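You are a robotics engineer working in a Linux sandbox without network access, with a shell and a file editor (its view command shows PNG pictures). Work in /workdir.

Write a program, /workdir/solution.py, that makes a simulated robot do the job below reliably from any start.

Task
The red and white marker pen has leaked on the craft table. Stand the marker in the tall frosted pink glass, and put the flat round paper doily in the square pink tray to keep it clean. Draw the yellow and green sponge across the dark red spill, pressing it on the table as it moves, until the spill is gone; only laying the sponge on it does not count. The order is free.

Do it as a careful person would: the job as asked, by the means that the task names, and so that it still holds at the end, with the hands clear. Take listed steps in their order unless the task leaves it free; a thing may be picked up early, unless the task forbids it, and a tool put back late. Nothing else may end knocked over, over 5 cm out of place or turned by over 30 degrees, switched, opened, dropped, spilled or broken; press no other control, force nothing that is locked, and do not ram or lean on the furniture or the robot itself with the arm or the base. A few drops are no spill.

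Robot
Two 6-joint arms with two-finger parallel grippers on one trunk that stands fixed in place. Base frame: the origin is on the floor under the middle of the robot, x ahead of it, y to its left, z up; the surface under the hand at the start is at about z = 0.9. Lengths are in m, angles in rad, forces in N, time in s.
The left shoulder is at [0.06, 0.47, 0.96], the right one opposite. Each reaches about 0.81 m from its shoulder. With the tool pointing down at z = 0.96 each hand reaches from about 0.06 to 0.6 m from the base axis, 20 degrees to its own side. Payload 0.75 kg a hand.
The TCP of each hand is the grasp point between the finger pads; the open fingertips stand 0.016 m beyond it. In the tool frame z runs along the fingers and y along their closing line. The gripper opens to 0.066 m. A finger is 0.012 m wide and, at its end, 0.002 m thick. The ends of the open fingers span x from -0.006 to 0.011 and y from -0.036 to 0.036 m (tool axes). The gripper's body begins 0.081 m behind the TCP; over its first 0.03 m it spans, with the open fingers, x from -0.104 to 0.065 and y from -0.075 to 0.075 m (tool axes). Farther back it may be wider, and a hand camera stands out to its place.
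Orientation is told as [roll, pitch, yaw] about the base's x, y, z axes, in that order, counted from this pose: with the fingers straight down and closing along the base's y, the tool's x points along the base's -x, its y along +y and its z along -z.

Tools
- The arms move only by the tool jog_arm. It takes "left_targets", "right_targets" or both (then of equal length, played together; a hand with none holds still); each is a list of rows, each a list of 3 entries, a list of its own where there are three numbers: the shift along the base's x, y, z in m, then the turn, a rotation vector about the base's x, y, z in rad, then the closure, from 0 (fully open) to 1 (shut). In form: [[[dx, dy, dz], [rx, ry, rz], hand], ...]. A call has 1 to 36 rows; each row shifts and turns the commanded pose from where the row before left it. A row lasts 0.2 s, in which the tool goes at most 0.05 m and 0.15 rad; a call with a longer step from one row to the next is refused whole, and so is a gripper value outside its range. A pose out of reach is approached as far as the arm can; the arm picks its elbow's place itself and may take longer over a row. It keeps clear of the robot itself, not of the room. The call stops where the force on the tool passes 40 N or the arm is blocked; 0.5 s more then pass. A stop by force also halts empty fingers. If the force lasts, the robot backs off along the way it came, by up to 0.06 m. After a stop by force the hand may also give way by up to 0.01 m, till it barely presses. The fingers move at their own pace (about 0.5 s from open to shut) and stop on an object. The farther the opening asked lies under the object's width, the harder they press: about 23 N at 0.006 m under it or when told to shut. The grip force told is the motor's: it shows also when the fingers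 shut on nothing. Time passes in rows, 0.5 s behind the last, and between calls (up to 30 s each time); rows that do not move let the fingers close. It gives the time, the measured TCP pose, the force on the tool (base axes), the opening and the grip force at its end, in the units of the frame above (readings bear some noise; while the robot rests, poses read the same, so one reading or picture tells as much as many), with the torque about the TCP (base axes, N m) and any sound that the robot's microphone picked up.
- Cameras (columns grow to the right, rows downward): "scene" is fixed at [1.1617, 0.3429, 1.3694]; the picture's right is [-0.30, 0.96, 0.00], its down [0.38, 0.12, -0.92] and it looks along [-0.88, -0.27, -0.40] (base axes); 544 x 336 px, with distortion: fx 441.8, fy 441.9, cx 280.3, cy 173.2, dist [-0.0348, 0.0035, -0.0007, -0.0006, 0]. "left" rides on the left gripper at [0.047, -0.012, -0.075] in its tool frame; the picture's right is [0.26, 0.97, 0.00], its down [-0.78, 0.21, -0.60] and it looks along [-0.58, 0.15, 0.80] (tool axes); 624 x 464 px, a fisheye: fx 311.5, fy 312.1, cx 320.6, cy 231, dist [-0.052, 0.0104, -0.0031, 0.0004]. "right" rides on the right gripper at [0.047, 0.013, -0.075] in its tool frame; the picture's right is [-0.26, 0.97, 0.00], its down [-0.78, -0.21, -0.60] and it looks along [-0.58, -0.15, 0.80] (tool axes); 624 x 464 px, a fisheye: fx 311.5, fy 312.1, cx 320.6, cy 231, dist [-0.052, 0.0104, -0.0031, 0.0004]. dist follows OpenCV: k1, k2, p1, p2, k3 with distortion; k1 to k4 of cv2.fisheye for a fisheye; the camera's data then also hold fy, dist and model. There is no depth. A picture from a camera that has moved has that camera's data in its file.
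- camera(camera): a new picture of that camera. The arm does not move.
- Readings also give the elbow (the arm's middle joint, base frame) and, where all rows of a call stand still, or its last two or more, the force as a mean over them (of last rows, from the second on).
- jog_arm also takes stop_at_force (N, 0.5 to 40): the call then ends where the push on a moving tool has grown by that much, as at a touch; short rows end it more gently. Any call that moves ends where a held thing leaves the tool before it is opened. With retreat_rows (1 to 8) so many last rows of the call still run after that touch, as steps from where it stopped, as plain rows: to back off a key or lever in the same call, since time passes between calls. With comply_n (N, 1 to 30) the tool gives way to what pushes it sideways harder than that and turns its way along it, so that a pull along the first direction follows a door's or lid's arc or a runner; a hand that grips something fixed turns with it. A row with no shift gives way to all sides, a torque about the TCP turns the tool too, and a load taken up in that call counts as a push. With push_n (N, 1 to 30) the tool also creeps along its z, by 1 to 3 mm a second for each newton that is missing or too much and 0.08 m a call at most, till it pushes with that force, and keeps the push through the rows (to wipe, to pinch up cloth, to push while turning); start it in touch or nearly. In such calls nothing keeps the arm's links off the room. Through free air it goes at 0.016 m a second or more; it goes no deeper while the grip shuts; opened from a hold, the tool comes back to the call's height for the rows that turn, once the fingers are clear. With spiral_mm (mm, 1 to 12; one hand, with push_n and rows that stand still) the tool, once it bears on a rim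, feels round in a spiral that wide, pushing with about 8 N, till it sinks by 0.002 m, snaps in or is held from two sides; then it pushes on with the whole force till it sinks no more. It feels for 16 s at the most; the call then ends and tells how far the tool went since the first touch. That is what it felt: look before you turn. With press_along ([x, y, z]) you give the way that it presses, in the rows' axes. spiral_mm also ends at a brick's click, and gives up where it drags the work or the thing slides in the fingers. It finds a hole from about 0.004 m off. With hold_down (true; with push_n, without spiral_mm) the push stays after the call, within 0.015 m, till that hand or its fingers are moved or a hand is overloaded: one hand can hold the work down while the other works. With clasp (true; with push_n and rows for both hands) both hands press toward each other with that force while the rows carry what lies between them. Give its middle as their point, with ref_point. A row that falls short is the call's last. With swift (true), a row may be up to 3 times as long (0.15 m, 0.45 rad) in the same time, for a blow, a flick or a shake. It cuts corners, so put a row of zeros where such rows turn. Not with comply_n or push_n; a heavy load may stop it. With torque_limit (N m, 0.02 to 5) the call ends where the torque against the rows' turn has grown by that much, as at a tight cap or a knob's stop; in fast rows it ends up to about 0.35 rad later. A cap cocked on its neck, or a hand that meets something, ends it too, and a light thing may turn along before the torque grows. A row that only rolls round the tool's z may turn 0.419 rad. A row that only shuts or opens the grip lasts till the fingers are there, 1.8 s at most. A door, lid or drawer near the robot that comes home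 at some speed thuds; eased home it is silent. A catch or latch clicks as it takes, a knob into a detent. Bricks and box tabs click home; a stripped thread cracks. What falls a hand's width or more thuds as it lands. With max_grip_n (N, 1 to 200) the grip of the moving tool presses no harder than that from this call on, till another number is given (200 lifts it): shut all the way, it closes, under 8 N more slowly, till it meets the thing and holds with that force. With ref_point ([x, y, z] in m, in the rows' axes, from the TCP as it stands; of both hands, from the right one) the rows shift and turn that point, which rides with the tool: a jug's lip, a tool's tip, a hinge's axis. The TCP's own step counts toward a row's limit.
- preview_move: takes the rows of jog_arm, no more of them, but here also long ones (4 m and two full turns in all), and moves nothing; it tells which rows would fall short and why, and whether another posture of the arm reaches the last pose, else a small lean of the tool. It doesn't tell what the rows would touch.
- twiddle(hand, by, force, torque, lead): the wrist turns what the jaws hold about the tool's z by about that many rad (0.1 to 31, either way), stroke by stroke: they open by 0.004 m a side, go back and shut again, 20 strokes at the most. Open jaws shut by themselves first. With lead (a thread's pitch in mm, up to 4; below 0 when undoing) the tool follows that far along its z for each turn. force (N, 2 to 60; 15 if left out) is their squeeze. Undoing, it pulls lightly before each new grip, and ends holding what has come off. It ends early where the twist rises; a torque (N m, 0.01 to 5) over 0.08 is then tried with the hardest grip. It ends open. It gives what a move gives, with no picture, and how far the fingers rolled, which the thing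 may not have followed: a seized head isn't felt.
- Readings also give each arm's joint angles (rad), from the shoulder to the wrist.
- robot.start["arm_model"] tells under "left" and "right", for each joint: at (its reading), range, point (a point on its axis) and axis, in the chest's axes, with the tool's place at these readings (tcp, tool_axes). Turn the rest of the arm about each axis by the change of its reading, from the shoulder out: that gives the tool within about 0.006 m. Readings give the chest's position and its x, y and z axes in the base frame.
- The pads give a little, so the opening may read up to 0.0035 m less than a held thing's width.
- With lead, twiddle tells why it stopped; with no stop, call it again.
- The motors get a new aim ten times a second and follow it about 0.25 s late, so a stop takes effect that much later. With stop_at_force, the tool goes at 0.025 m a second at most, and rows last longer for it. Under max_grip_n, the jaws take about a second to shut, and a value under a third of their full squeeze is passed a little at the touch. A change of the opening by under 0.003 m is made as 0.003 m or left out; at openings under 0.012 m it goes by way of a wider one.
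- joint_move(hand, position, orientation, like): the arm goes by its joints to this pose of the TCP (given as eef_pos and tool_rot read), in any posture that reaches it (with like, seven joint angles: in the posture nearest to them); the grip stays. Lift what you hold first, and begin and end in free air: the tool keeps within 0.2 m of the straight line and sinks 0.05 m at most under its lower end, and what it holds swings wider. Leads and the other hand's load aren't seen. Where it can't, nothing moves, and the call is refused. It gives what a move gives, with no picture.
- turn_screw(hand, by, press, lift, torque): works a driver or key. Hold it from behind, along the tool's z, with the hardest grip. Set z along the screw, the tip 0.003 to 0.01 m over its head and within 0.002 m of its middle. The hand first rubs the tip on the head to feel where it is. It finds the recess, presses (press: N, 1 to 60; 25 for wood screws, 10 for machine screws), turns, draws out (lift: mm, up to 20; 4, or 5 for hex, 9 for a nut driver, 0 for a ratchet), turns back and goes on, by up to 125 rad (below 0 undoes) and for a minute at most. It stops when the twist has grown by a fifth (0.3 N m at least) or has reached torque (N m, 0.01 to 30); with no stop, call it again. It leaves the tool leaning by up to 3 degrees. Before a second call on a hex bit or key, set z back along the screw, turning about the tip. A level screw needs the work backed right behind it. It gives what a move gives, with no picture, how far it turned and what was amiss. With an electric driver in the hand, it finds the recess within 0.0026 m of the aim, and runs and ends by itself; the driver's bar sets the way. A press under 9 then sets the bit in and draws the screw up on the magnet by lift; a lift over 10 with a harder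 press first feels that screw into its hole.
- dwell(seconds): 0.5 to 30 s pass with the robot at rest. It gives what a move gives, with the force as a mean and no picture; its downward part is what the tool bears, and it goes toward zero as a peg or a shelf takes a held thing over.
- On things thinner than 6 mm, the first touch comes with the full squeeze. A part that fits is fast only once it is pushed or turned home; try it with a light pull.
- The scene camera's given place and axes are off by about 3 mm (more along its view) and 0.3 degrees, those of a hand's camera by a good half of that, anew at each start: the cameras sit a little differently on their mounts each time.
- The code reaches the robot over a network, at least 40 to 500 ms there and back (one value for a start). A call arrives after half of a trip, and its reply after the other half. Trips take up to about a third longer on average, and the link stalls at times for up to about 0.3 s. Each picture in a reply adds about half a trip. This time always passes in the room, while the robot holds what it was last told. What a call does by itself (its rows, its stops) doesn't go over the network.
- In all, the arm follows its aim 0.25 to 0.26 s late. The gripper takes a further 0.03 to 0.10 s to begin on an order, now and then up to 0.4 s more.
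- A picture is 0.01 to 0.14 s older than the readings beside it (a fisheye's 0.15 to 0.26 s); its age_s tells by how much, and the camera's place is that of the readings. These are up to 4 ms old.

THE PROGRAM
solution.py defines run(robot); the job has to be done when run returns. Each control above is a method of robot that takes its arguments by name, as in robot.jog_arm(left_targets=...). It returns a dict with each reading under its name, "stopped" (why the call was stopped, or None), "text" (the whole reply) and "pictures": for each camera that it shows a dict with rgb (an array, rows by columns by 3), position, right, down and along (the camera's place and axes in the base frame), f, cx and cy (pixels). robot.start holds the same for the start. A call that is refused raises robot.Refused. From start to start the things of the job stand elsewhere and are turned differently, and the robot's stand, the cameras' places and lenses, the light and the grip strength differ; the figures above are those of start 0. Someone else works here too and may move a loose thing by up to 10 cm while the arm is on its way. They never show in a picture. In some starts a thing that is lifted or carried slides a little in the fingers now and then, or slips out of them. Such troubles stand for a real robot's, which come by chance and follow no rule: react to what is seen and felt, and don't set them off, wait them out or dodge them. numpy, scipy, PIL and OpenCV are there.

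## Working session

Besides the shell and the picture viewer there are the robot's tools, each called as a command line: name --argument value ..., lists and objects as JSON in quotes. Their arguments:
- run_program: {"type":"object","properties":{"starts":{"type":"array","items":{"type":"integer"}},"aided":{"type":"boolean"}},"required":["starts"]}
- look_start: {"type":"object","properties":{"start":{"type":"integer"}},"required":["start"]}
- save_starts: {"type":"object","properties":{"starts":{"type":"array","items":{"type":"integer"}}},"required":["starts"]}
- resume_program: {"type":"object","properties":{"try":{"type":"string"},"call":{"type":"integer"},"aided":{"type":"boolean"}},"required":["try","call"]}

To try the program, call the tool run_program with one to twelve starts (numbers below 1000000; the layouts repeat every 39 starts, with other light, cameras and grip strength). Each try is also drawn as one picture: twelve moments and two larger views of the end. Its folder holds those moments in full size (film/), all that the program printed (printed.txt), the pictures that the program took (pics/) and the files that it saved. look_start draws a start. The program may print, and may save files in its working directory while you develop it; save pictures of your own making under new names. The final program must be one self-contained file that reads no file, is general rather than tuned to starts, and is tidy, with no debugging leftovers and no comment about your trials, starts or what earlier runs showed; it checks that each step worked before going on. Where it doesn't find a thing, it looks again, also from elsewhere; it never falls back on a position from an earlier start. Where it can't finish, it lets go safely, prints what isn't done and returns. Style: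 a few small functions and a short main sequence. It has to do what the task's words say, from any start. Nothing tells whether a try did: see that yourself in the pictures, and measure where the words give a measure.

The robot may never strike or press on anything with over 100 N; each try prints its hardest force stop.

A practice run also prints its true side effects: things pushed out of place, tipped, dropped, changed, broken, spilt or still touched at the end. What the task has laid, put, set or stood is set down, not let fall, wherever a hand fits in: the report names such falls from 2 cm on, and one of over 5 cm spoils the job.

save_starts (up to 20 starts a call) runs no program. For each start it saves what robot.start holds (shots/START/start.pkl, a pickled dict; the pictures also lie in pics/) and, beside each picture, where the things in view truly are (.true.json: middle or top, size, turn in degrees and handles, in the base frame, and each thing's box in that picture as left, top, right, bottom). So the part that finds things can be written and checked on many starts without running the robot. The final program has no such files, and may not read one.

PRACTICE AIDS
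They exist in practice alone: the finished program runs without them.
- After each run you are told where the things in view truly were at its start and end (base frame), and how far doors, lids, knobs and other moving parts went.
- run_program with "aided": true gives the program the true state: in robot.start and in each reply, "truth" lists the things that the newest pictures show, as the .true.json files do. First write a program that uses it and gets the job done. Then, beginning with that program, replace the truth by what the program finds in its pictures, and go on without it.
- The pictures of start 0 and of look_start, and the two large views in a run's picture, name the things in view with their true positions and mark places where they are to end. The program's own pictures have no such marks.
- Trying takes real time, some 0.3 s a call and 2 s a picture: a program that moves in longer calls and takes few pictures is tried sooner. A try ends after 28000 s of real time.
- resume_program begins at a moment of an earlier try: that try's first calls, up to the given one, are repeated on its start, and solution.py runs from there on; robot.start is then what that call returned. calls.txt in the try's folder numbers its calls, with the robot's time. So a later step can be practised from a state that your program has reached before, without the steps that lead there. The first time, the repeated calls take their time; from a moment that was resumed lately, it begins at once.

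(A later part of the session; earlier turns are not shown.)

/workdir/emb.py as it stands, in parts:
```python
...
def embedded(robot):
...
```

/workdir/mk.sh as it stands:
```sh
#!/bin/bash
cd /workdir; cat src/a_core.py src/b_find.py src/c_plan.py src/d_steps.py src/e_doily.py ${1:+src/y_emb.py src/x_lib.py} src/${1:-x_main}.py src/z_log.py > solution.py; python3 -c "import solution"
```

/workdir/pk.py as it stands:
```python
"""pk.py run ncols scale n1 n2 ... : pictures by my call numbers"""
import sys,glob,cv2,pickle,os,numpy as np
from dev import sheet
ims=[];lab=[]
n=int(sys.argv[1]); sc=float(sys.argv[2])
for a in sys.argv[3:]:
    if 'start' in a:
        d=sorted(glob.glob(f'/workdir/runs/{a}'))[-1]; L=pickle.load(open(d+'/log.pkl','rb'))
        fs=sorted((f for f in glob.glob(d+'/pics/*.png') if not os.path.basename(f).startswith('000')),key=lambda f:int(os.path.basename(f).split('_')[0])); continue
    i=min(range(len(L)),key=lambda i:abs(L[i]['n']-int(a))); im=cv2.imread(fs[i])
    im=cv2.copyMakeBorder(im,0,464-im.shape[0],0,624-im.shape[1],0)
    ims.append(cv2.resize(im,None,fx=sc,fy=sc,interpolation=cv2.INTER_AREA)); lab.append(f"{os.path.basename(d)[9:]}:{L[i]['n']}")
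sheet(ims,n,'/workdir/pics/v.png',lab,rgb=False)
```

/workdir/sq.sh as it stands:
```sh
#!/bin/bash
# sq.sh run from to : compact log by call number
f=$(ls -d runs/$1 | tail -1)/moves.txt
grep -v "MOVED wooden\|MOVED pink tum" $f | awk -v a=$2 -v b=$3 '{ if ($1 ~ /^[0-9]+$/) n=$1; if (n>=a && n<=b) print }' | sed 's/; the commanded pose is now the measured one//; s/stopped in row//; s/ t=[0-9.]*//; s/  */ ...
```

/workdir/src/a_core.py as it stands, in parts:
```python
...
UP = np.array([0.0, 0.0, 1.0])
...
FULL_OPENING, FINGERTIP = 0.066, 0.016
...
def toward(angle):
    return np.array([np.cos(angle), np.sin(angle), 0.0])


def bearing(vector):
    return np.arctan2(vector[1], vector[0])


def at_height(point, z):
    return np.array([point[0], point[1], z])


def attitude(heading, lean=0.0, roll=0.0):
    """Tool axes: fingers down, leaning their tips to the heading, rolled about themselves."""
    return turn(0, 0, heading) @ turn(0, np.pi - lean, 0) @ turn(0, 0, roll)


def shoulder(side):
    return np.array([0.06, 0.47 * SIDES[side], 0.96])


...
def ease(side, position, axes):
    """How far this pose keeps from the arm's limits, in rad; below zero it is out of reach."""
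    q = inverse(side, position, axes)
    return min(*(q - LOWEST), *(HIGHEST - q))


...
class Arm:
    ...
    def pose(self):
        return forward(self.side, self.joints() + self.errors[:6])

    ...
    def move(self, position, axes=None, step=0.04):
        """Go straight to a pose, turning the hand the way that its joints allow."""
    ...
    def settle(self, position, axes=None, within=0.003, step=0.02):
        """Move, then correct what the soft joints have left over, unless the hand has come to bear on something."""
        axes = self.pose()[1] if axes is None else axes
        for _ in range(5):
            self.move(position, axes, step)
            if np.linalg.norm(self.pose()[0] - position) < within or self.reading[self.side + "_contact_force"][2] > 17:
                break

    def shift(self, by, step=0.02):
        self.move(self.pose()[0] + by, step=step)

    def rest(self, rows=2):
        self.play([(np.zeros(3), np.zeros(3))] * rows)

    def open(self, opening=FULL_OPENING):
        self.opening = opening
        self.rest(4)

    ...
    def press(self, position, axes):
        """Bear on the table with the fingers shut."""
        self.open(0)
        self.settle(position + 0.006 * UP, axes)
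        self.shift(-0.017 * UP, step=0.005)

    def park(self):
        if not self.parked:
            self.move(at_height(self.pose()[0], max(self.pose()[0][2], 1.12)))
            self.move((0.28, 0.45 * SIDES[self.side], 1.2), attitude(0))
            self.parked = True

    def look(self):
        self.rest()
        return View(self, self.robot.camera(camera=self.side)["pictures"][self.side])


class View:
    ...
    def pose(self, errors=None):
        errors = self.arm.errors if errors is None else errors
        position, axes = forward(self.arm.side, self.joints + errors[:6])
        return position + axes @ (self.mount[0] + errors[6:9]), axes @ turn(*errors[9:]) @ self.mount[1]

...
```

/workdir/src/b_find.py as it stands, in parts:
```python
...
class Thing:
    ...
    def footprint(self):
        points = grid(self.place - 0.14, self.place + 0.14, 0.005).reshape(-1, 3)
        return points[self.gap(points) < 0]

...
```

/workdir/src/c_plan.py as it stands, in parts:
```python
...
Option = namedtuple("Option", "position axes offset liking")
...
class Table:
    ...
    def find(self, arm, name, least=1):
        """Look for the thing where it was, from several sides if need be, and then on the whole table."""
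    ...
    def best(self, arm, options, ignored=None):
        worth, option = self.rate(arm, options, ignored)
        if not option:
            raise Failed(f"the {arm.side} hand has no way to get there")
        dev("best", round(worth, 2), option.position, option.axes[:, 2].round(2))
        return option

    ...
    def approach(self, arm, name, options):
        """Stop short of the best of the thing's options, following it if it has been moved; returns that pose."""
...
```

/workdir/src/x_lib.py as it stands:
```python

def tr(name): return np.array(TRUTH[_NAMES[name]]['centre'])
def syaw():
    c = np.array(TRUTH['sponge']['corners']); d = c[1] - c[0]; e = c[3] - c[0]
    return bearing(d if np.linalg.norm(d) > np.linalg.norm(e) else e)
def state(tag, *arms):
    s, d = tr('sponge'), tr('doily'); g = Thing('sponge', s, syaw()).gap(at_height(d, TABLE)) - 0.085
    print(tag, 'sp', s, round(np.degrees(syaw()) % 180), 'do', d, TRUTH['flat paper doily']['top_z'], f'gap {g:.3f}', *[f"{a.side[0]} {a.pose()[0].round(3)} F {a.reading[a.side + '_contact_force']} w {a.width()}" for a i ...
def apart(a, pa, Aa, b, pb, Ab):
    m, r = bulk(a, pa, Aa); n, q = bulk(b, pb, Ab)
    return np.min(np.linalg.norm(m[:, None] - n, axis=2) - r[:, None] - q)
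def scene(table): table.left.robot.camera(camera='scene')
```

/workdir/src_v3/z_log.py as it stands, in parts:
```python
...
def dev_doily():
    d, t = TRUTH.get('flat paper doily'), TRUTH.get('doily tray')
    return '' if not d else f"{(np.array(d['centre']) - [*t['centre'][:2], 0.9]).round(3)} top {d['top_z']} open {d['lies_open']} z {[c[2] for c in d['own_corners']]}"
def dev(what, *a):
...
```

run_program --starts '[34,38]' --aided true

```text
start 34: the program ran to its end; ended at 57 s after 42 calls; force stops 0; side effects: none; picture: runs/030_start34/film.png
truly, at the start (base frame, m): marker pen middle [0.394, -0.342, 0.909], turned 31.0 degrees; pink tumbler top [0.485, -0.51, 0.909], turned -46.0 degrees; flat paper doily middle [0.43, 0.0, 0.9], its own corners [[0.479, 0.069, 0.9], [0.361, 0.049, 0.9], [0.381, -0.07, 0.902], [0.5, -0.049, 0.9]], 100% lying open; doily tray middle [0.54, 0.19, 0.911], turned -92.0 degrees; sponge middle [0.34, -0.059, 0.916]; frosted glass middle [0.485, -0.51, 0.958], turned -46.0 degrees; hanging ribbon middle [0.632, -0.507, 0.921], its own corners [[0.53, -0.442, 0.9], [0.554, -0.412, 0.9], [0.582, -0.547, 0.9], [0.545, -0.538, 0.9]], 54% lying open
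truly, at the end (base frame, m): marker pen middle [0.394, -0.342, 0.909], turned 31.0 degrees; pink tumbler top [0.485, -0.51, 0.909], turned -46.0 degrees; flat paper doily middle [0.429, -0.003, 0.9], its own corners [[0.479, 0.066, 0.9], [0.361, 0.047, 0.9], [0.379, -0.072, 0.902], [0.498, -0.053, 0.9]], 100% lying open; doily tray middle [0.54, 0.19, 0.911], turned -92.0 degrees; sponge middle [0.338, -0.061, 0.916]
start sp [ 0.34  -0.059  0.916] 137 do [0.43 0.   0.9 ] 0.903 gap -0.011
down sp [ 0.339 -0.06   0.917] 138 do [ 0.43  -0.001  0.9  ] 0.903 gap -0.010 r [ 0.346 -0.063  0.922] F [-11.7, -18.2, -4.1] w 0.0661
   ! the right arm stopped: stopped in row 2 (right hand): the held thing left the to
shut sp [ 0.339 -0.06   0.916] 138 do [0.418 0.007 0.9  ] 0.903 gap -0.012 r [ 0.346 -0.062  0.922] F [-4.3, -5.3, -1.7] w 0.0448
up2 sp [ 0.339 -0.06   0.928] 138 do [0.416 0.005 0.903] 0.916 gap -0.015 r [ 0.346 -0.063  0.934] F [-4.9, -8.1, -8.4] w 0.0448
up5 sp [ 0.339 -0.06   0.951] 138 do [0.414 0.004 0.912] 0.939 gap -0.017 r [ 0.346 -0.062  0.957] F [-1.4, -3.2, -9.6] w 0.0448
up10 sp [ 0.341 -0.057  1.008] 137 do [ 0.41  -0.003  0.947] 0.997 gap -0.029 r [ 0.348 -0.06   1.014] F [-7.1, -8.8, -9.2] w 0.0448
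wait sp [ 0.341 -0.057  1.009] 137 do [ 0.41  -0.003  0.947] 0.998 gap -0.029 r [ 0.348 -0.059  1.015] F [-3.6, -5.1, -7.0] w 0.0448
back sp [ 0.339 -0.061  0.92 ] 138 do [0.416 0.006 0.901] 0.908 gap -0.014 r [ 0.345 -0.063  0.927] F [13.0, 17.3, 1.4] w 0.0448
open sp [ 0.338 -0.061  0.916] 137 do [ 0.429 -0.003  0.9  ] 0.903 gap -0.011 r [ 0.346 -0.063  0.989] F [-1.7, -2.3, -8.6] w 0.0657
end sp [ 0.338 -0.061  0.916] 137 do [ 0.429 -0.003  0.9  ] 0.903 gap -0.011

start 38: the program ran to its end; ended at 56 s after 46 calls; force stops 0; side effects: none; picture: runs/030_start38/film.png
truly, at the start (base frame, m): marker pen middle [0.433, -0.238, 0.909], turned 143.0 degrees; pink tumbler top [0.546, -0.304, 0.909], turned -143.0 degrees; flat paper doily middle [0.43, 0.05, 0.9], its own corners [[0.479, 0.119, 0.9], [0.361, 0.099, 0.9], [0.381, -0.02, 0.901], [0.5, 0.001, 0.9]], 100% lying open; doily tray middle [0.492, 0.306, 0.911], turned -129.0 degrees; sponge middle [0.323, -0.006, 0.916]; frosted glass middle [0.546, -0.304, 0.958], turned -143.0 degrees
truly, at the end (base frame, m): marker pen middle [0.433, -0.238, 0.909], turned 143.0 degrees; pink tumbler top [0.546, -0.304, 0.909], turned -143.0 degrees; flat paper doily middle [0.387, 0.052, 0.9], its own corners [[0.408, 0.134, 0.9], [0.304, 0.074, 0.9], [0.365, -0.03, 0.902], [0.469, 0.031, 0.9]], 100% lying open; doily tray middle [0.492, 0.306, 0.911], turned -129.0 degrees; sponge middle [0.307, -0.037, 0.916]; frosted glass middle [0.546, -0.304, 0.958], turned -143.0 degrees
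start sp [ 0.323 -0.006  0.916] 21 do [0.43 0.05 0.9 ] 0.903 gap -0.010
down sp [ 0.324 -0.007  0.916] 21 do [0.43  0.049 0.9  ] 0.903 gap -0.011 r [ 0.321 -0.002  0.92 ] F [-1.3, -5.3, -1.4] w 0.0659
shut sp [ 0.324 -0.005  0.917] 21 do [0.43  0.053 0.9  ] 0.904 gap -0.010 r [ 0.321 -0.002  0.921] F [-1.1, -4.7, -0.8] w 0.0466
up2 sp [ 0.325 -0.005  0.923] 22 do [0.43  0.053 0.9  ] 0.904 gap -0.011 r [ 0.321 -0.002  0.93 ] F [-1.2, -7.1, -9.7] w 0.0466
up5 sp [ 0.324 -0.005  0.952] 22 do [0.426 0.051 0.912] 0.94 gap -0.015 r [ 0.321 -0.001  0.956] F [-0.3, -1.8, -10.1] w 0.0466
up10 sp [ 0.325 -0.002  1.002] 21 do [0.417 0.047 0.941] 0.991 gap -0.026 r [0.322 0.002 1.006] F [-1.0, -2.7, -8.7] w 0.0466
wait sp [ 0.325 -0.001  1.005] 21 do [0.417 0.047 0.942] 0.994 gap -0.027 r [0.322 0.002 1.009] F [0.9, -0.7, -6.8] w 0.0466
back sp [ 0.325 -0.008  0.922] 21 do [0.43  0.049 0.901] 0.91 gap -0.011 r [ 0.321 -0.005  0.926] F [-7.4, -17.6, -2.5] w 0.0466
open sp [ 0.325 -0.006  0.947] 19 do [0.426 0.047 0.908] 0.93 gap -0.017 r [ 0.323 -0.002  0.976] F [-0.7, -1.5, -8.5] w 0.0659
end sp [ 0.307 -0.037  0.916] 40 do [0.387 0.052 0.9  ] 0.903 gap -0.011
```

```bash
cd /workdir && cat >> src/x_lib.py <<'E'
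def side_grips(sponge, depth=0.024, along=0.0, away=np.zeros(3)):
    for end, lean in itertools.product((0, 1), (0.0, 0.15, 0.3, 0.45)):
        axes = attitude(sponge.yaw + end * np.pi, lean)
        yield Option(sponge.place + along * toward(sponge.yaw) + (0.032 - depth) * UP - axes @ (0.003, 0, FINGERTIP), axes, 0.07 * UP, -0.3 * lean - 2 * axes[:, 2] @ away)
def quiet(f, *a, **k):
    try: f(*a, **k)
    except Failed as e: print('   !', str(e)[:80])
E
cat > src/x_e11.py <<'E'

def run(robot):
    table = embedded(robot); L, R = table.arms
    doily = table.find(L, "doily"); sponge = table.find(R, "sponge"); state('start')
    pts = sponge.footprint(); catch = pts[np.argmin(np.linalg.norm(pts - doily.place, axis=1))]
    u = toward(bearing(catch - doily.place))
    p, A = table.approach(R, "sponge", lambda s: side_grips(s, away=u))
    R.settle(p + 0.032 * UP, A, within=0.0015)
    R.settle(p, A, within=0.003, step=0.008)
    quiet(R.open, 0.04); state('shut', R)
    L.open(0); at = doily.place - 0.0 * u
    ops = [Option(q, B, -0.06 * B[:, 2], -0.3 * lean + 5 * min(g, 0.06)) for h in np.arange(24) * np.pi / 12 for lean in (0.15, 0.3, 0.45, 0.6, 0.75) for B in [attitude(h, lean)] for q in [at - B @ (0.011, 0, FINGERTIP)]
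           for g in [min(apart(L, q, B, R, p + d, A) for d in (0, 0.06 * UP - 0.02 * u))] if g > 0.005]
    q, B, o, _ = table.best(L, ops); L.move(at_height(q + 2 * o, 1.1), B); L.move(q + o, B); L.press(q, B); quiet(L.shift, -0.012 * UP, 0.005); state('pressed', L, R)
    for k in range(4):
        quiet(R.move, p + 0.02 * (k + 1) * UP - 0.003 * (k + 1) * u, A, step=0.008); state(f'lift{k}', L, R)
        if k in (1, 3): scene(table); L.look()
    quiet(R.settle, p + 0.002 * UP + 0.02 * u, A, step=0.01); state('back', R)
    L.shift(0.06 * UP); L.open(); L.park(); R.open(); R.shift(0.07 * UP);  table.find(R, "sponge"); state('end')
E
./mk.sh x_e11
```

```text
(no output)
```

run_program --starts '[34,38]' --aided true

```text
start 34: the program ran to its end; ended at 74 s after 52 calls; force stops 1, the hardest at 40 N; side effects: none; picture: runs/031_start34/film.png
truly, at the start (base frame, m): marker pen middle [0.394, -0.342, 0.909], turned 31.0 degrees; pink tumbler top [0.485, -0.51, 0.909], turned -46.0 degrees; flat paper doily middle [0.43, 0.0, 0.9], its own corners [[0.479, 0.069, 0.9], [0.361, 0.049, 0.9], [0.381, -0.07, 0.902], [0.5, -0.049, 0.9]], 100% lying open; doily tray middle [0.54, 0.19, 0.911], turned -92.0 degrees; sponge middle [0.34, -0.059, 0.916]; frosted glass middle [0.485, -0.51, 0.958], turned -46.0 degrees; hanging ribbon middle [0.632, -0.507, 0.921], its own corners [[0.53, -0.442, 0.9], [0.554, -0.412, 0.9], [0.582, -0.547, 0.9], [0.545, -0.538, 0.9]], 54% lying open
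truly, at the end (base frame, m): marker pen middle [0.394, -0.342, 0.909], turned 31.0 degrees; pink tumbler top [0.485, -0.51, 0.909], turned -46.0 degrees; flat paper doily middle [0.414, -0.015, 0.9], its own corners [[0.463, 0.054, 0.9], [0.345, 0.034, 0.9], [0.364, -0.084, 0.902], [0.483, -0.065, 0.9]], 100% lying open; doily tray middle [0.54, 0.19, 0.911], turned -92.0 degrees; sponge middle [0.322, -0.074, 0.916]
start sp [ 0.34  -0.059  0.916] 137 do [0.43 0.   0.9 ] 0.903 gap -0.011
   ! the right arm stopped: stopped in row 2 (right hand): the held thing left the to
shut sp [ 0.34  -0.06   0.916] 138 do [0.414 0.007 0.9  ] 0.903 gap -0.016 r [ 0.346 -0.063  0.923] F [0.0, 1.2, 1.1] w 0.0399
pressed sp [ 0.34  -0.06   0.916] 137 do [0.417 0.003 0.902] 0.912 gap -0.016 l [ 0.437 -0.004  0.919] F [5.8, -1.2, 15.9] w 0.0 r [ 0.346 -0.063  0.923] F [0.0, 1.2, 1.1] w 0.0399
lift0 sp [ 0.341 -0.058  0.933] 137 do [0.417 0.003 0.903] 0.924 gap -0.019 l [ 0.437 -0.004  0.919] F [5.8, -1.2, 15.9] w 0.0 r [ 0.348 -0.061  0.942] F [-8.8, -13.6, -5.8] w 0.0399
lift1 sp [ 0.345 -0.054  0.957] 138 do [0.418 0.004 0.91 ] 0.947 gap -0.023 l [ 0.437 -0.004  0.919] F [5.8, -1.2, 15.9] w 0.0 r [ 0.351 -0.057  0.966] F [-10.9, -16.5, -7.1] w 0.0399
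   ! the right arm stopped: stopped in row 3 (right hand): the force on the tool pass
lift2 sp [ 0.348 -0.052  0.968] 138 do [0.42  0.003 0.916] 0.959 gap -0.026 l [ 0.438 -0.004  0.919] F [2.6, -1.1, 17.2] w 0.0 r [ 0.354 -0.054  0.978] F [4.3, 6.1, 3.9] w 0.0399
lift3 sp [ 0.348 -0.052  0.995] 138 do [ 0.408 -0.004  0.924] 0.985 gap -0.039 l [ 0.438 -0.004  0.919] F [2.6, -1.1, 17.2] w 0.0 r [ 0.355 -0.054  1.004] F [-13.4, -20.1, -10.5] w 0.0399
back sp [ 0.324 -0.074  0.917] 137 do [ 0.398 -0.005  0.9  ] 0.903 gap -0.014 r [ 0.33  -0.076  0.924] F [11.4, 15.8, 1.3] w 0.0399
end sp [ 0.322 -0.074  0.916] 138 do [ 0.414 -0.015  0.9  ] 0.903 gap -0.010

start 38: the program ran to its end; ended at 74 s after 58 calls; force stops 0; side effects: none; picture: runs/031_start38/film.png
truly, at the start (base frame, m): marker pen middle [0.433, -0.238, 0.909], turned 143.0 degrees; pink tumbler top [0.546, -0.304, 0.909], turned -143.0 degrees; flat paper doily middle [0.43, 0.05, 0.9], its own corners [[0.479, 0.119, 0.9], [0.361, 0.099, 0.9], [0.381, -0.02, 0.901], [0.5, 0.001, 0.9]], 100% lying open; doily tray middle [0.492, 0.306, 0.911], turned -129.0 degrees; sponge middle [0.323, -0.006, 0.916]; frosted glass middle [0.546, -0.304, 0.958], turned -143.0 degrees
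truly, at the end (base frame, m): marker pen middle [0.433, -0.238, 0.909], turned 143.0 degrees; pink tumbler top [0.546, -0.304, 0.909], turned -143.0 degrees; flat paper doily middle [0.405, 0.111, 0.904], its own corners [[0.44, 0.188, 0.901], [0.328, 0.144, 0.9], [0.372, 0.033, 0.903], [0.482, 0.077, 0.915]], 100% lying open; doily tray middle [0.492, 0.306, 0.911], turned -129.0 degrees; sponge middle [0.309, 0.035, 0.917]; frosted glass middle [0.546, -0.304, 0.958], turned -143.0 degrees
start sp [ 0.323 -0.006  0.916] 21 do [0.43 0.05 0.9 ] 0.903 gap -0.010
shut sp [ 0.331 -0.001  0.934] 18 do [0.411 0.09  0.94 ] 1.009 gap -0.016 r [ 0.316 -0.003  0.918] F [-3.5, -11.4, -1.8] w 0.04
pressed sp [0.331 0.001 0.934] 17 do [0.405 0.094 0.938] 1.001 gap -0.018 l [0.432 0.046 0.919] F [8.5, -7.1, 23.8] w 0.0 r [ 0.316 -0.003  0.918] F [-3.5, -11.4, -1.8] w 0.04
lift0 sp [0.334 0.003 0.946] 19 do [0.407 0.097 0.937] 1.0 gap -0.018 l [0.432 0.046 0.919] F [8.5, -7.1, 23.8] w 0.0 r [ 0.32  -0.     0.933] F [-3.2, -6.2, -7.6] w 0.04
lift1 sp [0.342 0.006 0.966] 21 do [0.409 0.099 0.938] 0.998 gap -0.023 l [0.432 0.046 0.919] F [8.5, -7.1, 23.8] w 0.0 r [0.325 0.002 0.955] F [-0.9, -0.9, -9.4] w 0.04
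lift2 sp [0.35  0.01  0.985] 32 do [0.408 0.101 0.937] 0.996 gap -0.029 l [0.432 0.046 0.919] F [5.5, -3.8, 23.0] w 0.0 r [0.328 0.003 0.983] F [-0.2, -0.8, -10.1] w 0.0403
lift3 sp [0.359 0.014 0.993] 30 do [0.407 0.1   0.936] 0.996 gap -0.039 l [0.432 0.046 0.919] F [5.5, -3.8, 23.0] w 0.0 r [0.331 0.004 1.003] F [-0.6, 0.1, -10.0] w 0.04
back sp [ 0.329 -0.004  0.934] 21 do [0.404 0.092 0.94 ] 1.003 gap -0.015 r [ 0.302 -0.013  0.926] F [-3.2, -9.5, 1.2] w 0.04
end sp [0.309 0.035 0.917] 29 do [0.405 0.111 0.904] 0.918 gap -0.009
```

```bash
cd /workdir && ./sq.sh 031_start34 30 44; ./sq.sh 031_start38 20 32; python3 pk.py 3 0.62 031_start34 35 37 41 031_start38 41 43 47
```

```text
30 r 3 [0.3484 -0.0605 0.9415] [-0.01 -0. -1. ] F [-8.8 -13.6 -5.8] w 0.0399 6.6 
 # MOVED sponge [0.341 -0.058 0.933] [0.345 -0.054 0.957] 
31 r 3 [0.3514 -0.0567 0.9655] [0. 0. -1.] F [-10.9 -16.5 -7.1] w 0.0399 7.1 
32 camera scene
33 l 2 [0.4375 -0.004 0.9193] [-0.15 -0.69 -0.71] F [2.6 -1.1 17.2] w 0.0 26.0 
34 camera left
 # MOVED sponge [0.345 -0.054 0.957] [0.348 -0.052 0.968] 
35 r 3 [0.3543 -0.0543 0.9776] [0.01 0. -1. ] F [4.3 6.1 3.9] w 0.0399 7.5 3 (right hand): the force on the tool passed its limit at 40
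 # MOVED flat paper doily [0.42 0.003 0.916] [0.408 -0.004 0.924] 
 # MOVED sponge [0.348 -0.052 0.968] [0.348 -0.052 0.995] 
36 r 4 [0.3546 -0.0543 1.0038] [0.01 0. -1. ] F [-13.4 -20.1 -10.5] w 0.0399 7.0 
37 camera scene
38 l 2 [0.4354 -0.006 0.9205] [-0.16 -0.7 -0.7 ] F [-5.1 2.8 -0.1] w 0.0 25.4 
39 camera left
 # MOVED flat paper doily [0.407 -0.005 0.925] [0.401 -0.003 0.9] 
 # MOVED sponge [0.348 -0.052 0.995] [0.328 -0.073 0.916] 
40 r 9 [0.3337 -0.0757 0.9222] [-0.01 -0.01 -1. ] F [13.8 17.0 4.9] w 0.0399 7.4 
41 r 1 [0.3306 -0.0765 0.9228] [-0.01 -0.01 -1. ] F [13.9 16.3 1.5] w 0.0399 8.0 
42 r 1 [0.33 -0.0761 0.9237] [-0. -0. -1.] F [11.4 15.8 1.3] w 0.0399 6.9 
43 l 3 [0.4365 -0.0051 0.9601] [-0.18 -0.68 -0.71] F [-0.8 -0.1 -8.6] w 0.0 26.2 
44 l 4 [0.4361 -0.0049 0.9627] [-0.17 -0.68 -0.71] F [-1.2 0.2 -6.9] w 0.0661 0.0 
20 r 1 [0.3202 -0.0031 0.954 ] [0.41 0.14 -0.9 ] F [-4.9 -16.7 -4.4] w 0.0659 0.0 
21 r 1 [0.3183 -0.0018 0.954 ] [0.4 0.15 -0.9 ] F [-6.5 -14.3 -3.8] w 0.0659 0.0 
22 r 4 [0.3208 0.0006 0.9366] [0.42 0.17 -0.89] F [0.4 4.1 8.9] w 0.0659 0.0 
23 r 2 [0.3215 -0.0017 0.9275] [0.41 0.16 -0.9 ] F [2.0 4.3 10.4] w 0.0659 0.1 
 # MOVED flat paper doily [0.43 0.05 0.9] [0.397 0.069 0.958] 
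 # MOVED sponge [0.325 -0.008 0.918] [0.338 -0.024 0.935] 
24 r 1 [0.3207 -0.0044 0.9186] [0.41 0.14 -0.9 ] F [1.8 3.0 7.0] w 0.0659 0.0 
 # MOVED flat paper doily [0.397 0.069 0.958] [0.406 0.083 0.943] 
 # MOVED sponge [0.338 -0.024 0.935] [0.336 -0.012 0.933] 
25 r 1 [0.3205 -0.0043 0.9186] [0.41 0.14 -0.9 ] F [-2.1 -11.0 -0.2] w 0.0659 0.1 
26 r 1 [0.319 -0.0044 0.9183] [0.4 0.14 -0.91] F [-1.6 -5.7 -2.3] w 0.0659 0.0 
 # MOVED flat paper doily [0.407 0.083 0.943] [0.411 0.09 0.94] 
 # MOVED sponge [0.336 -0.012 0.933] [0.331 -0.001 0.934] 
27 r 4 [0.3165 -0.0033 0.9183] [0.39 0.14 -0.91] F [-3.5 -11.4 -1.8] w 0.04 0.0 
28 l 4 [0.2809 0.4476 1.2021] [-0. -0. -1.] F [5.4 1.3 4.5] w 0.0 17.1 
 # best 0.8 [0.4293 0.0503 0.9185] [-0. -0.3 -0.96]
29 l 13 [0.4213 0.0938 1.0919] [-0.01 -0.3 -0.95] F [-18.0 15.5 -14.2] w 0.0 17.4 
30 l 3 [0.4286 0.0673 0.9817] [-0. -0.3 -0.95] F [2.9 -2.7 5.5] w 0.0 17.0 
31 l 4 [0.4288 0.0669 0.9801] [0. -0.3 -0.95] F [3.4 -2.4 6.5] w 0.0 17.4 
 # MOVED flat paper doily [0.412 0.09 0.94] [0.401 0.096 0.937] 
32 l 3 [0.4292 0.0512 0.9246] [0. -0.3 -0.96] F [-0.5 1.0 4.9] w 0.0 17.6 
```

View /workdir/pics/v.png

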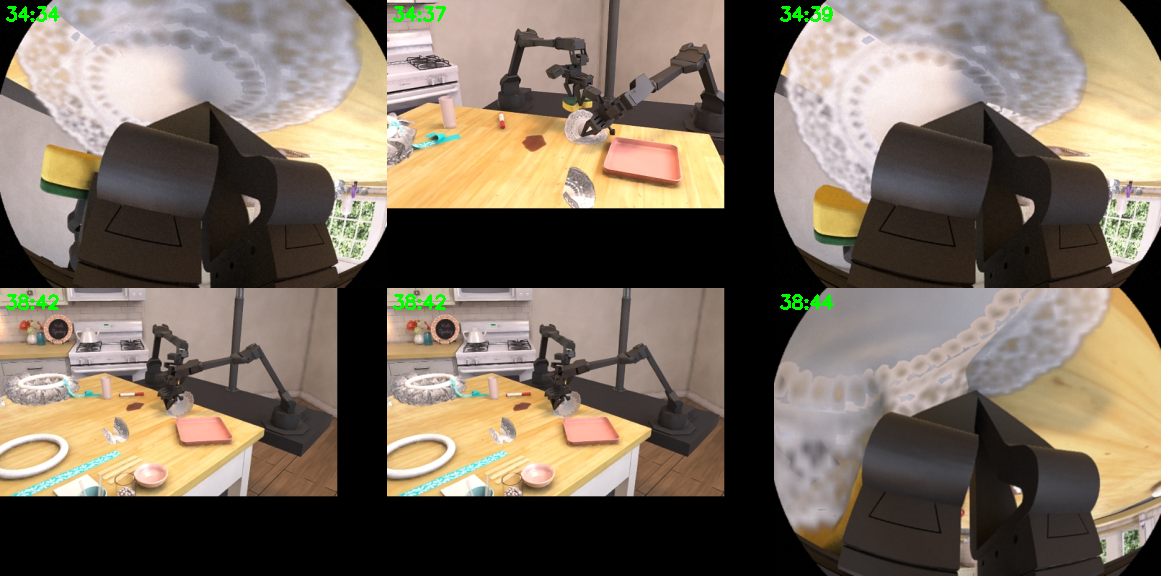

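```bash
cd /workdir && cat > src/x_e11.py <<'E'

def run(robot):
    table = embedded(robot); L, R = table.arms
    doily = table.find(L, "doily"); sponge = table.find(R, "sponge"); state('start')
    pts = sponge.footprint(); catch = pts[np.argmin(np.linalg.norm(pts - doily.place, axis=1))]
    u = toward(bearing(catch - doily.place))
    p, A = table.approach(R, "sponge", lambda s: side_grips(s))
    R.settle(p + 0.032 * UP, A, within=0.0015)
    R.settle(p, A, within=0.003, step=0.008)
    quiet(R.open, 0.04); state('shut', R)
    L.open(0); at = doily.place - 0.01 * u
    ops = [Option(q, B, -0.06 * B[:, 2], -0.3 * lean + 5 * min(g, 0.06) - 0.3 * B[:, 2] @ u) for h in np.arange(24) * np.pi / 12 for lean in (0.15, 0.3, 0.45, 0.6, 0.75) for B in [attitude(h, lean)] for q in [at - B @ (0.011, 0, FINGERTIP)]
           for g in [apart(L, q, B, R, p, A)] if g > 0.005]
    q, B, o, _ = table.best(L, ops); L.move(at_height(q + 2 * o, 1.1), B); L.move(q + o, B); L.press(q, B); quiet(L.shift, -0.016 * UP, 0.005); state('pressed', L, R)
    for k in range(3):
        quiet(R.move, p + 0.012 * UP + 0.016 * (k + 1) * u, A, step=0.006); state(f'pull{k}', R)
        r = robot.dwell(seconds=30); R.reading = L.reading = r; scene(table); state('   waited', L, R)
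    L.shift(0.06 * UP); L.open(); L.park(); quiet(R.settle, at_height(R.pose()[0], p[2]), A, step=0.01); R.open(); R.shift(0.07 * UP);  table.find(R, "sponge"); state('end')
E
./mk.sh x_e11
```

```text
(no output)
```

run_program --starts '[34,38]' --aided true

```text
start 34: the program ran to its end; ended at 163 s after 55 calls; force stops 1, the hardest at 40 N; side effects: none; picture: runs/032_start34/film.png
truly, at the start (base frame, m): marker pen middle [0.394, -0.342, 0.909], turned 31.0 degrees; pink tumbler top [0.485, -0.51, 0.909], turned -46.0 degrees; flat paper doily middle [0.43, 0.0, 0.9], its own corners [[0.479, 0.069, 0.9], [0.361, 0.049, 0.9], [0.381, -0.07, 0.902], [0.5, -0.049, 0.9]], 100% lying open; doily tray middle [0.54, 0.19, 0.911], turned -92.0 degrees; sponge middle [0.34, -0.059, 0.916]; frosted glass middle [0.485, -0.51, 0.958], turned -46.0 degrees; hanging ribbon middle [0.632, -0.507, 0.921], its own corners [[0.53, -0.442, 0.9], [0.554, -0.412, 0.9], [0.582, -0.547, 0.9], [0.545, -0.538, 0.9]], 54% lying open
truly, at the end (base frame, m): marker pen middle [0.394, -0.342, 0.909], turned 31.0 degrees; pink tumbler top [0.485, -0.51, 0.909], turned -46.0 degrees; flat paper doily middle [0.396, -0.041, 0.9], its own corners [[0.447, 0.027, 0.9], [0.328, 0.009, 0.9], [0.346, -0.109, 0.901], [0.464, -0.092, 0.9]], 100% lying open; doily tray middle [0.54, 0.19, 0.911], turned -92.0 degrees; sponge middle [0.303, -0.097, 0.916]
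start sp [ 0.34  -0.059  0.916] 137 do [0.43 0.   0.9 ] 0.903 gap -0.011
   ! the right arm stopped: stopped in row 2 (right hand): the held thing left the to
shut sp [ 0.338 -0.061  0.917] 138 do [0.415 0.006 0.901] 0.907 gap -0.014 r [ 0.345 -0.062  0.925] F [0.0, 0.3, 1.9] w 0.0395
pressed sp [ 0.338 -0.061  0.918] 136 do [0.419 0.002 0.901] 0.91 gap -0.014 l [ 0.447 -0.002  0.919] F [8.8, -8.2, 21.7] w 0.0 r [ 0.345 -0.062  0.925] F [0.0, 0.3, 1.9] w 0.0395
pull0 sp [ 0.336 -0.066  0.92 ] 136 do [0.418 0.    0.904] 0.914 gap -0.011 r [ 0.341 -0.07   0.93 ] F [19.5, 23.5, 0.8] w 0.0399
   waited sp [ 0.335 -0.068  0.922] 136 do [ 0.417 -0.001  0.905] 0.92 gap -0.010 l [ 0.445 -0.005  0.919] F [-0.1, 0.4, 17.1] w 0.0 r [ 0.34  -0.072  0.937] F [7.9, 8.0, 0.8] w 0.0395
   ! the right arm stopped: stopped in row 4 (right hand): the force on the tool pass
pull1 sp [ 0.332 -0.072  0.922] 136 do [ 0.413 -0.005  0.905] 0.919 gap -0.011 r [ 0.338 -0.076  0.936] F [-4.3, -5.8, -2.2] w 0.0391
   waited sp [ 0.332 -0.071  0.923] 136 do [ 0.407 -0.002  0.905] 0.921 gap -0.013 l [ 0.443 -0.006  0.92 ] F [-1.0, -0.2, 0.1] w 0.0 r [ 0.339 -0.074  0.938] F [0.2, 0.9, 1.6] w 0.0391
pull2 sp [ 0.31  -0.092  0.921] 137 do [ 0.38  -0.021  0.904] 0.917 gap -0.015 r [ 0.315 -0.095  0.931] F [13.3, 17.3, 4.9] w 0.0391
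   waited sp [ 0.308 -0.093  0.922] 137 do [ 0.379 -0.021  0.904] 0.918 gap -0.014 l [ 0.443 -0.006  0.92 ] F [0.1, 0.9, -0.6] w 0.0 r [ 0.314 -0.096  0.934] F [5.1, 5.2, 2.3] w 0.0391
end sp [ 0.303 -0.097  0.916] 135 do [ 0.396 -0.041  0.9  ] 0.903 gap -0.010

start 38: the program crashed; ended at 251 s after 122 calls; force stops 1, the hardest at 40 N; side effects: sponge tipped; sponge on the floor; doily on the floor; sponge is still touched; picture: runs/032_start38/film.png
truly, at the start (base frame, m): marker pen middle [0.433, -0.238, 0.909], turned 143.0 degrees; pink tumbler top [0.546, -0.304, 0.909], turned -143.0 degrees; flat paper doily middle [0.43, 0.05, 0.9], its own corners [[0.479, 0.119, 0.9], [0.361, 0.099, 0.9], [0.381, -0.02, 0.901], [0.5, 0.001, 0.9]], 100% lying open; doily tray middle [0.492, 0.306, 0.911], turned -129.0 degrees; sponge middle [0.323, -0.006, 0.916]; frosted glass middle [0.546, -0.304, 0.958], turned -143.0 degrees
truly, at the end (base frame, m): marker pen middle [0.433, -0.238, 0.909], turned 143.0 degrees; pink tumbler top [0.546, -0.304, 0.909], turned -143.0 degrees; flat paper doily middle [0.07, -0.391, 0.017], its own corners [[0.014, -0.453, 0.001], [0.006, -0.337, 0.031], [0.124, -0.328, 0.024], [0.133, -0.445, 0.001]], 100% lying open; doily tray middle [0.492, 0.306, 0.911], turned -129.0 degrees; sponge middle [0.102, -0.274, 0.036]; frosted glass middle [0.546, -0.304, 0.958], turned -143.0 degrees; hanging ribbon middle [0.632, -0.457, 0.921], its own corners [[0.531, -0.392, 0.9], [0.554, -0.362, 0.9], [0.582, -0.497, 0.9], [0.546, -0.488, 0.9]], 54% lying open; doily wreath middle [0.757, -0.591, 0.958], turned 180.0 degrees
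start sp [ 0.323 -0.006  0.916] 21 do [0.43 0.05 0.9 ] 0.903 gap -0.010
shut sp [ 0.324 -0.009  0.919] 20 do [0.429 0.053 0.902] 0.91 gap -0.010 r [ 0.322 -0.003  0.924] F [-0.8, -3.8, 7.1] w 0.0418
pressed sp [ 0.325 -0.009  0.918] 20 do [0.434 0.048 0.902] 0.909 gap -0.008 l [0.446 0.053 0.919] F [2.8, -1.6, 18.2] w 0.0 r [ 0.322 -0.003  0.924] F [-0.8, -3.8, 7.1] w 0.0418
pull0 sp [ 0.319 -0.014  0.919] 24 do [0.434 0.047 0.904] 0.914 gap -0.000 r [ 0.315 -0.01   0.923] F [13.3, 18.7, 2.7] w 0.0414
   waited sp [ 0.319 -0.015  0.92 ] 20 do [0.434 0.047 0.905] 0.916 gap -0.001 l [0.445 0.053 0.919] F [-0.9, 1.3, 17.8] w 0.0 r [ 0.313 -0.011  0.926] F [8.3, 4.9, 1.4] w 0.0414
   ! the right arm stopped: stopped in row 4 (right hand): the force on the tool pass
pull1 sp [ 0.318 -0.019  0.921] 19 do [0.432 0.045 0.905] 0.918 gap -0.001 r [ 0.312 -0.016  0.927] F [-1.0, -5.3, 0.6] w 0.0411
   waited sp [ 0.317 -0.018  0.923] 21 do [0.42  0.053 0.907] 0.925 gap -0.008 l [0.445 0.053 0.92 ] F [-1.1, 0.7, -0.1] w 0.0 r [ 0.314 -0.014  0.93 ] F [1.9, 1.2, 3.7] w 0.0411
pull2 sp [ 0.287 -0.03   0.922] 22 do [0.39  0.042 0.908] 0.921 gap -0.007 r [ 0.283 -0.026  0.929] F [9.2, 17.7, 4.2] w 0.0411
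   waited sp [ 0.286 -0.03   0.923] 23 do [0.389 0.042 0.909] 0.924 gap -0.007 l [0.445 0.052 0.92 ] F [0.4, 0.6, -0.6] w 0.0 r [ 0.281 -0.026  0.933] F [3.3, 3.3, 1.7] w 0.0411
Traceback (most recent call last):
  File "solution.py", line 1211, in run
    def run(robot): _run(Spy(robot))
                    ~~~~^^^^^^^^^^^^
  File "solution.py", line 1167, in run
    L.shift(0.06 * UP); L.open(); L.park(); quiet(R.settle, at_height(R.pose()[0], p[2]), A, step=0.01); R.open(); R.shift(0.07 * UP);  table.find(R, "sponge"); state('end')
                                                                                                                                        ~~~~~~~~~~^^^^^^^^^^^^^
  File "solution.py", line 575, in find
    raise Failed(f"the {name} was not found")
<run_path>.Failed: the sponge was not found
```

```bash
cd /workdir && cat > src/x_e12.py <<'E'

def run(robot):
    table = embedded(robot); L, R = table.arms
    doily = table.find(L, "doily"); sponge = table.find(R, "sponge"); state('start')
    off = at_height(sponge.place - tr('sponge'), 0)
    p, A = table.approach(R, "sponge", lambda s: side_grips(s))
    R.settle(p + 0.032 * UP, A, within=0.0015)
    R.settle(p, A, within=0.003, step=0.008)
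    quiet(R.open, 0.04); quiet(R.open, 0.02); state('shut', R)
    high = at_height(p + (0.02, -0.08, 0), 1.13)
    quiet(R.move, high, A, step=0.012); R.rest(10); scene(table); state('high', R)
    c = np.array(TRUTH['flat paper doily']['own_corners']) + off; mid = tr('doily') + off
    n = np.cross(c[2] - c[0], c[3] - c[1]); n /= np.linalg.norm(n); print('normal', n, 'mid', mid)
    heading = bearing(np.cross(n, UP)); radial = bearing(mid - shoulder('left'))
    if np.cos(heading - radial) < 0: heading += np.pi
    B = attitude(heading, np.pi / 2 - 0.25); q = mid - 0.03 * B[:, 2] - 0.01 * UP
    print('ease', ease('left', q, B), ease('left', q - 0.1 * B[:, 2], B), apart(L, q, B, R, *R.pose()))
    L.move(q - 0.12 * B[:, 2] + 0.04 * UP, B); L.settle(q - 0.1 * B[:, 2], B); L.look(); L.settle(q, B, step=0.012); quiet(L.open, 0); L.look(); state('pinched', L, R)
    for k in range(6):
        quiet(R.move, high + 0.014 * (k + 1) * UP, A, step=0.006); L.reading = R.reading; scene(table); state(f'pull{k}', L, R)
        if R.reading['stopped']: break
    quiet(L.shift, -0.03 * UP, step=0.006); R.reading = L.reading; scene(table); state('down', L, R); L.look()
E
./mk.sh x_e12
```

```text
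(no output)
```

run_program --starts '[34,38]' --aided true

```text
start 34: the program ran to its end; ended at 60 s after 43 calls; force stops 1, the hardest at 40 N; side effects: sponge is still touched; doily is still touched; picture: runs/033_start34/film.png
truly, at the start (base frame, m): marker pen middle [0.394, -0.342, 0.909], turned 31.0 degrees; pink tumbler top [0.485, -0.51, 0.909], turned -46.0 degrees; flat paper doily middle [0.43, 0.0, 0.9], its own corners [[0.479, 0.069, 0.9], [0.361, 0.049, 0.9], [0.381, -0.07, 0.902], [0.5, -0.049, 0.9]], 100% lying open; doily tray middle [0.54, 0.19, 0.911], turned -92.0 degrees; sponge middle [0.34, -0.059, 0.916]; frosted glass middle [0.485, -0.51, 0.958], turned -46.0 degrees; hanging ribbon middle [0.632, -0.507, 0.921], its own corners [[0.53, -0.442, 0.9], [0.554, -0.412, 0.9], [0.582, -0.547, 0.9], [0.545, -0.538, 0.9]], 54% lying open
truly, at the end (base frame, m): marker pen middle [0.394, -0.342, 0.909], turned 31.0 degrees; pink tumbler top [0.485, -0.51, 0.909], turned -46.0 degrees; flat paper doily middle [0.4, -0.111, 1.036], its own corners [[0.394, -0.104, 0.954], [0.323, -0.079, 1.047], [0.394, -0.146, 1.106], [0.483, -0.13, 1.029]], 34% lying open; doily tray middle [0.54, 0.19, 0.911], turned -92.0 degrees; sponge middle [0.356, -0.141, 1.121]; pinched doily middle [0.762, 0.041, 0.917], its own corners [[0.734, 0.069, 0.951], [0.805, 0.072, 0.906], [0.815, 0.061, 0.913], [0.722, 0.071, 0.942]], 31% lying open; frosted glass middle [0.485, -0.51, 0.958], turned -46.0 degrees
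start sp [ 0.34  -0.059  0.916] 137 do [0.43 0.   0.9 ] 0.903 gap -0.011
   ! the right arm stopped: stopped in row 2 (right hand): the held thing left the to
shut sp [ 0.339 -0.06   0.917] 136 do [0.399 0.013 0.901] 0.904 gap -0.021 r [ 0.345 -0.061  0.924] F [0.5, 1.4, 1.1] w 0.0224
high sp [ 0.361 -0.138  1.119] 137 do [ 0.409 -0.095  1.042] 1.111 gap -0.051 r [ 0.367 -0.139  1.129] F [-9.8, -9.0, -11.4] w 0.0224
normal [0.2026 0.7802 0.5918] mid [ 0.4121 -0.0956  1.042 ]
ease 0.3643850833589155 0.5815170521767137 0.04085783886949572
pinched sp [ 0.361 -0.138  1.12 ] 137 do [ 0.405 -0.105  1.04 ] 1.113 gap -0.061 l [ 0.386 -0.09   1.041] F [-2.4, 6.1, 1.9] w 0.0015 r [ 0.367 -0.139  1.129] F [-9.8, -9.0, -11.4] w 0.0224
pull0 sp [ 0.359 -0.14   1.121] 137 do [ 0.404 -0.107  1.041] 1.113 gap -0.060 l [ 0.386 -0.09   1.041] F [-1.6, 6.3, 4.0] w 0.0015 r [ 0.366 -0.141  1.132] F [12.3, 15.5, 6.8] w 0.0224
   ! the right arm stopped: stopped in row 4 (right hand): the force on the tool pass
pull1 sp [ 0.356 -0.143  1.123] 137 do [ 0.402 -0.11   1.041] 1.113 gap -0.060 l [ 0.385 -0.091  1.042] F [-2.5, 8.3, -1.4] w 0.0015 r [ 0.363 -0.144  1.134] F [-9.1, -9.7, -12.7] w 0.0224
down sp [ 0.356 -0.142  1.122] 138 do [ 0.402 -0.11   1.038] 1.111 gap -0.060 l [ 0.384 -0.09   1.038] F [0.3, -10.6, 12.5] w 0.0015 r [ 0.363 -0.144  1.134] F [-8.7, -8.8, -11.1] w 0.0224

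start 38: the program ran to its end; ended at 60 s after 43 calls; force stops 1, the hardest at 40 N; side effects: sponge is still touched; doily is still touched; picture: runs/033_start38/film.png
truly, at the start (base frame, m): marker pen middle [0.433, -0.238, 0.909], turned 143.0 degrees; pink tumbler top [0.546, -0.304, 0.909], turned -143.0 degrees; flat paper doily middle [0.43, 0.05, 0.9], its own corners [[0.479, 0.119, 0.9], [0.361, 0.099, 0.9], [0.381, -0.02, 0.901], [0.5, 0.001, 0.9]], 100% lying open; doily tray middle [0.492, 0.306, 0.911], turned -129.0 degrees; sponge middle [0.323, -0.006, 0.916]; frosted glass middle [0.546, -0.304, 0.958], turned -143.0 degrees
truly, at the end (base frame, m): marker pen middle [0.433, -0.238, 0.909], turned 143.0 degrees; pink tumbler top [0.546, -0.304, 0.909], turned -143.0 degrees; flat paper doily middle [0.398, -0.058, 1.026], its own corners [[0.393, -0.027, 0.948], [0.346, 0.003, 1.054], [0.39, -0.099, 1.099], [0.455, -0.115, 1.0]], 36% lying open; doily tray middle [0.492, 0.306, 0.911], turned -129.0 degrees; sponge middle [0.34, -0.086, 1.137]; frosted glass middle [0.546, -0.304, 0.958], turned -143.0 degrees; pinched doily middle [0.762, 0.091, 0.917], its own corners [[0.734, 0.12, 0.951], [0.805, 0.122, 0.906], [0.815, 0.111, 0.913], [0.722, 0.121, 0.942]], 31% lying open
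start sp [ 0.323 -0.006  0.916] 21 do [0.43 0.05 0.9 ] 0.903 gap -0.010
shut sp [ 0.323 -0.005  0.917] 21 do [0.427 0.054 0.9  ] 0.905 gap -0.012 r [ 0.321 -0.001  0.923] F [-4.2, -8.7, 0.1] w 0.0252
high sp [ 0.344 -0.078  1.112] 22 do [ 0.412 -0.044  1.028] 1.103 gap -0.054 r [ 0.342 -0.074  1.119] F [0.5, 2.8, -5.9] w 0.0252
normal [0.6292 0.6231 0.4646] mid [ 0.4116 -0.0399  1.028 ]
ease 0.13479377387008357 0.2051077905594959 0.04720364698926073
pinched sp [ 0.344 -0.079  1.116] 20 do [ 0.406 -0.05   1.029] 1.107 gap -0.062 l [ 0.391 -0.019  1.024] F [-6.3, 11.4, 0.3] w 0.0015 r [ 0.342 -0.074  1.119] F [0.5, 2.8, -5.9] w 0.0252
pull0 sp [ 0.343 -0.084  1.127] 23 do [ 0.404 -0.053  1.029] 1.107 gap -0.062 l [ 0.391 -0.02   1.024] F [-7.2, 9.1, 1.1] w 0.0015 r [ 0.342 -0.08   1.138] F [-0.6, 0.9, -12.4] w 0.0252
   ! the right arm stopped: stopped in row 4 (right hand): the force on the tool pass
pull1 sp [ 0.341 -0.087  1.142] 24 do [ 0.398 -0.058  1.034] 1.112 gap -0.066 l [ 0.385 -0.025  1.028] F [0.2, -5.8, 1.3] w 0.0015 r [ 0.34  -0.083  1.16 ] F [4.6, 8.3, 5.7] w 0.0252
down sp [ 0.34  -0.086  1.138] 26 do [ 0.398 -0.058  1.027] 1.104 gap -0.066 l [ 0.385 -0.026  1.02 ] F [1.5, -4.9, 11.7] w 0.0015 r [ 0.34  -0.083  1.158] F [4.3, 6.8, 3.4] w 0.0252
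```

```bash
cd /workdir && ./sq.sh 033_start38 28 43 "^[0-9]+ [lr] "; python3 pk.py 2 0.9 033_start34 30 43 033_start38 31 43
```

```text
28 l 23 [0.3012 0.067 1.094 ] [0.69 -0.69 -0.24] F [-6.3 10.5 -1.4] w 0.0659 0.1 
29 l 3 [0.322 0.0487 1.0489] [0.67 -0.7 -0.25] F [-7.2 11.3 1.2] w 0.0659 0.0 
30 l 2 [0.3227 0.0489 1.0494] [0.67 -0.7 -0.25] F [-6.8 10.4 -0.3] w 0.0659 0.0 
32 l 9 [0.3904 -0.018 1.0237] [0.68 -0.69 -0.25] F [-9.2 11.5 0.8] w 0.0659 0.0 
33 l 4 [0.3909 -0.0189 1.0235] [0.68 -0.69 -0.25] F [-6.7 12.1 0.0] w 0.0015 23.9 
34 l 2 [0.391 -0.0189 1.0237] [0.68 -0.69 -0.25] F [-6.3 11.4 0.3] w 0.0015 23.6 
36 r 5 [0.3422 -0.0801 1.1382] [0.27 0.1 -0.96] F [-0.6 0.9 -12.4] w 0.0252 15.6 
38 r 4 [0.3404 -0.0829 1.1603] [0.28 0.12 -0.95] F [4.6 8.3 5.7] w 0.0252 15.0 4 (right hand): the force on the tool passed its limit a
40 l 6 [0.3848 -0.0259 1.0196] [0.67 -0.71 -0.2 ] F [1.5 -4.9 11.7] w 0.0015 24.3 
42 l 2 [0.3847 -0.0258 1.0186] [0.68 -0.71 -0.2 ] F [-1.1 -3.3 10.4] w 0.0015 24.1 
```

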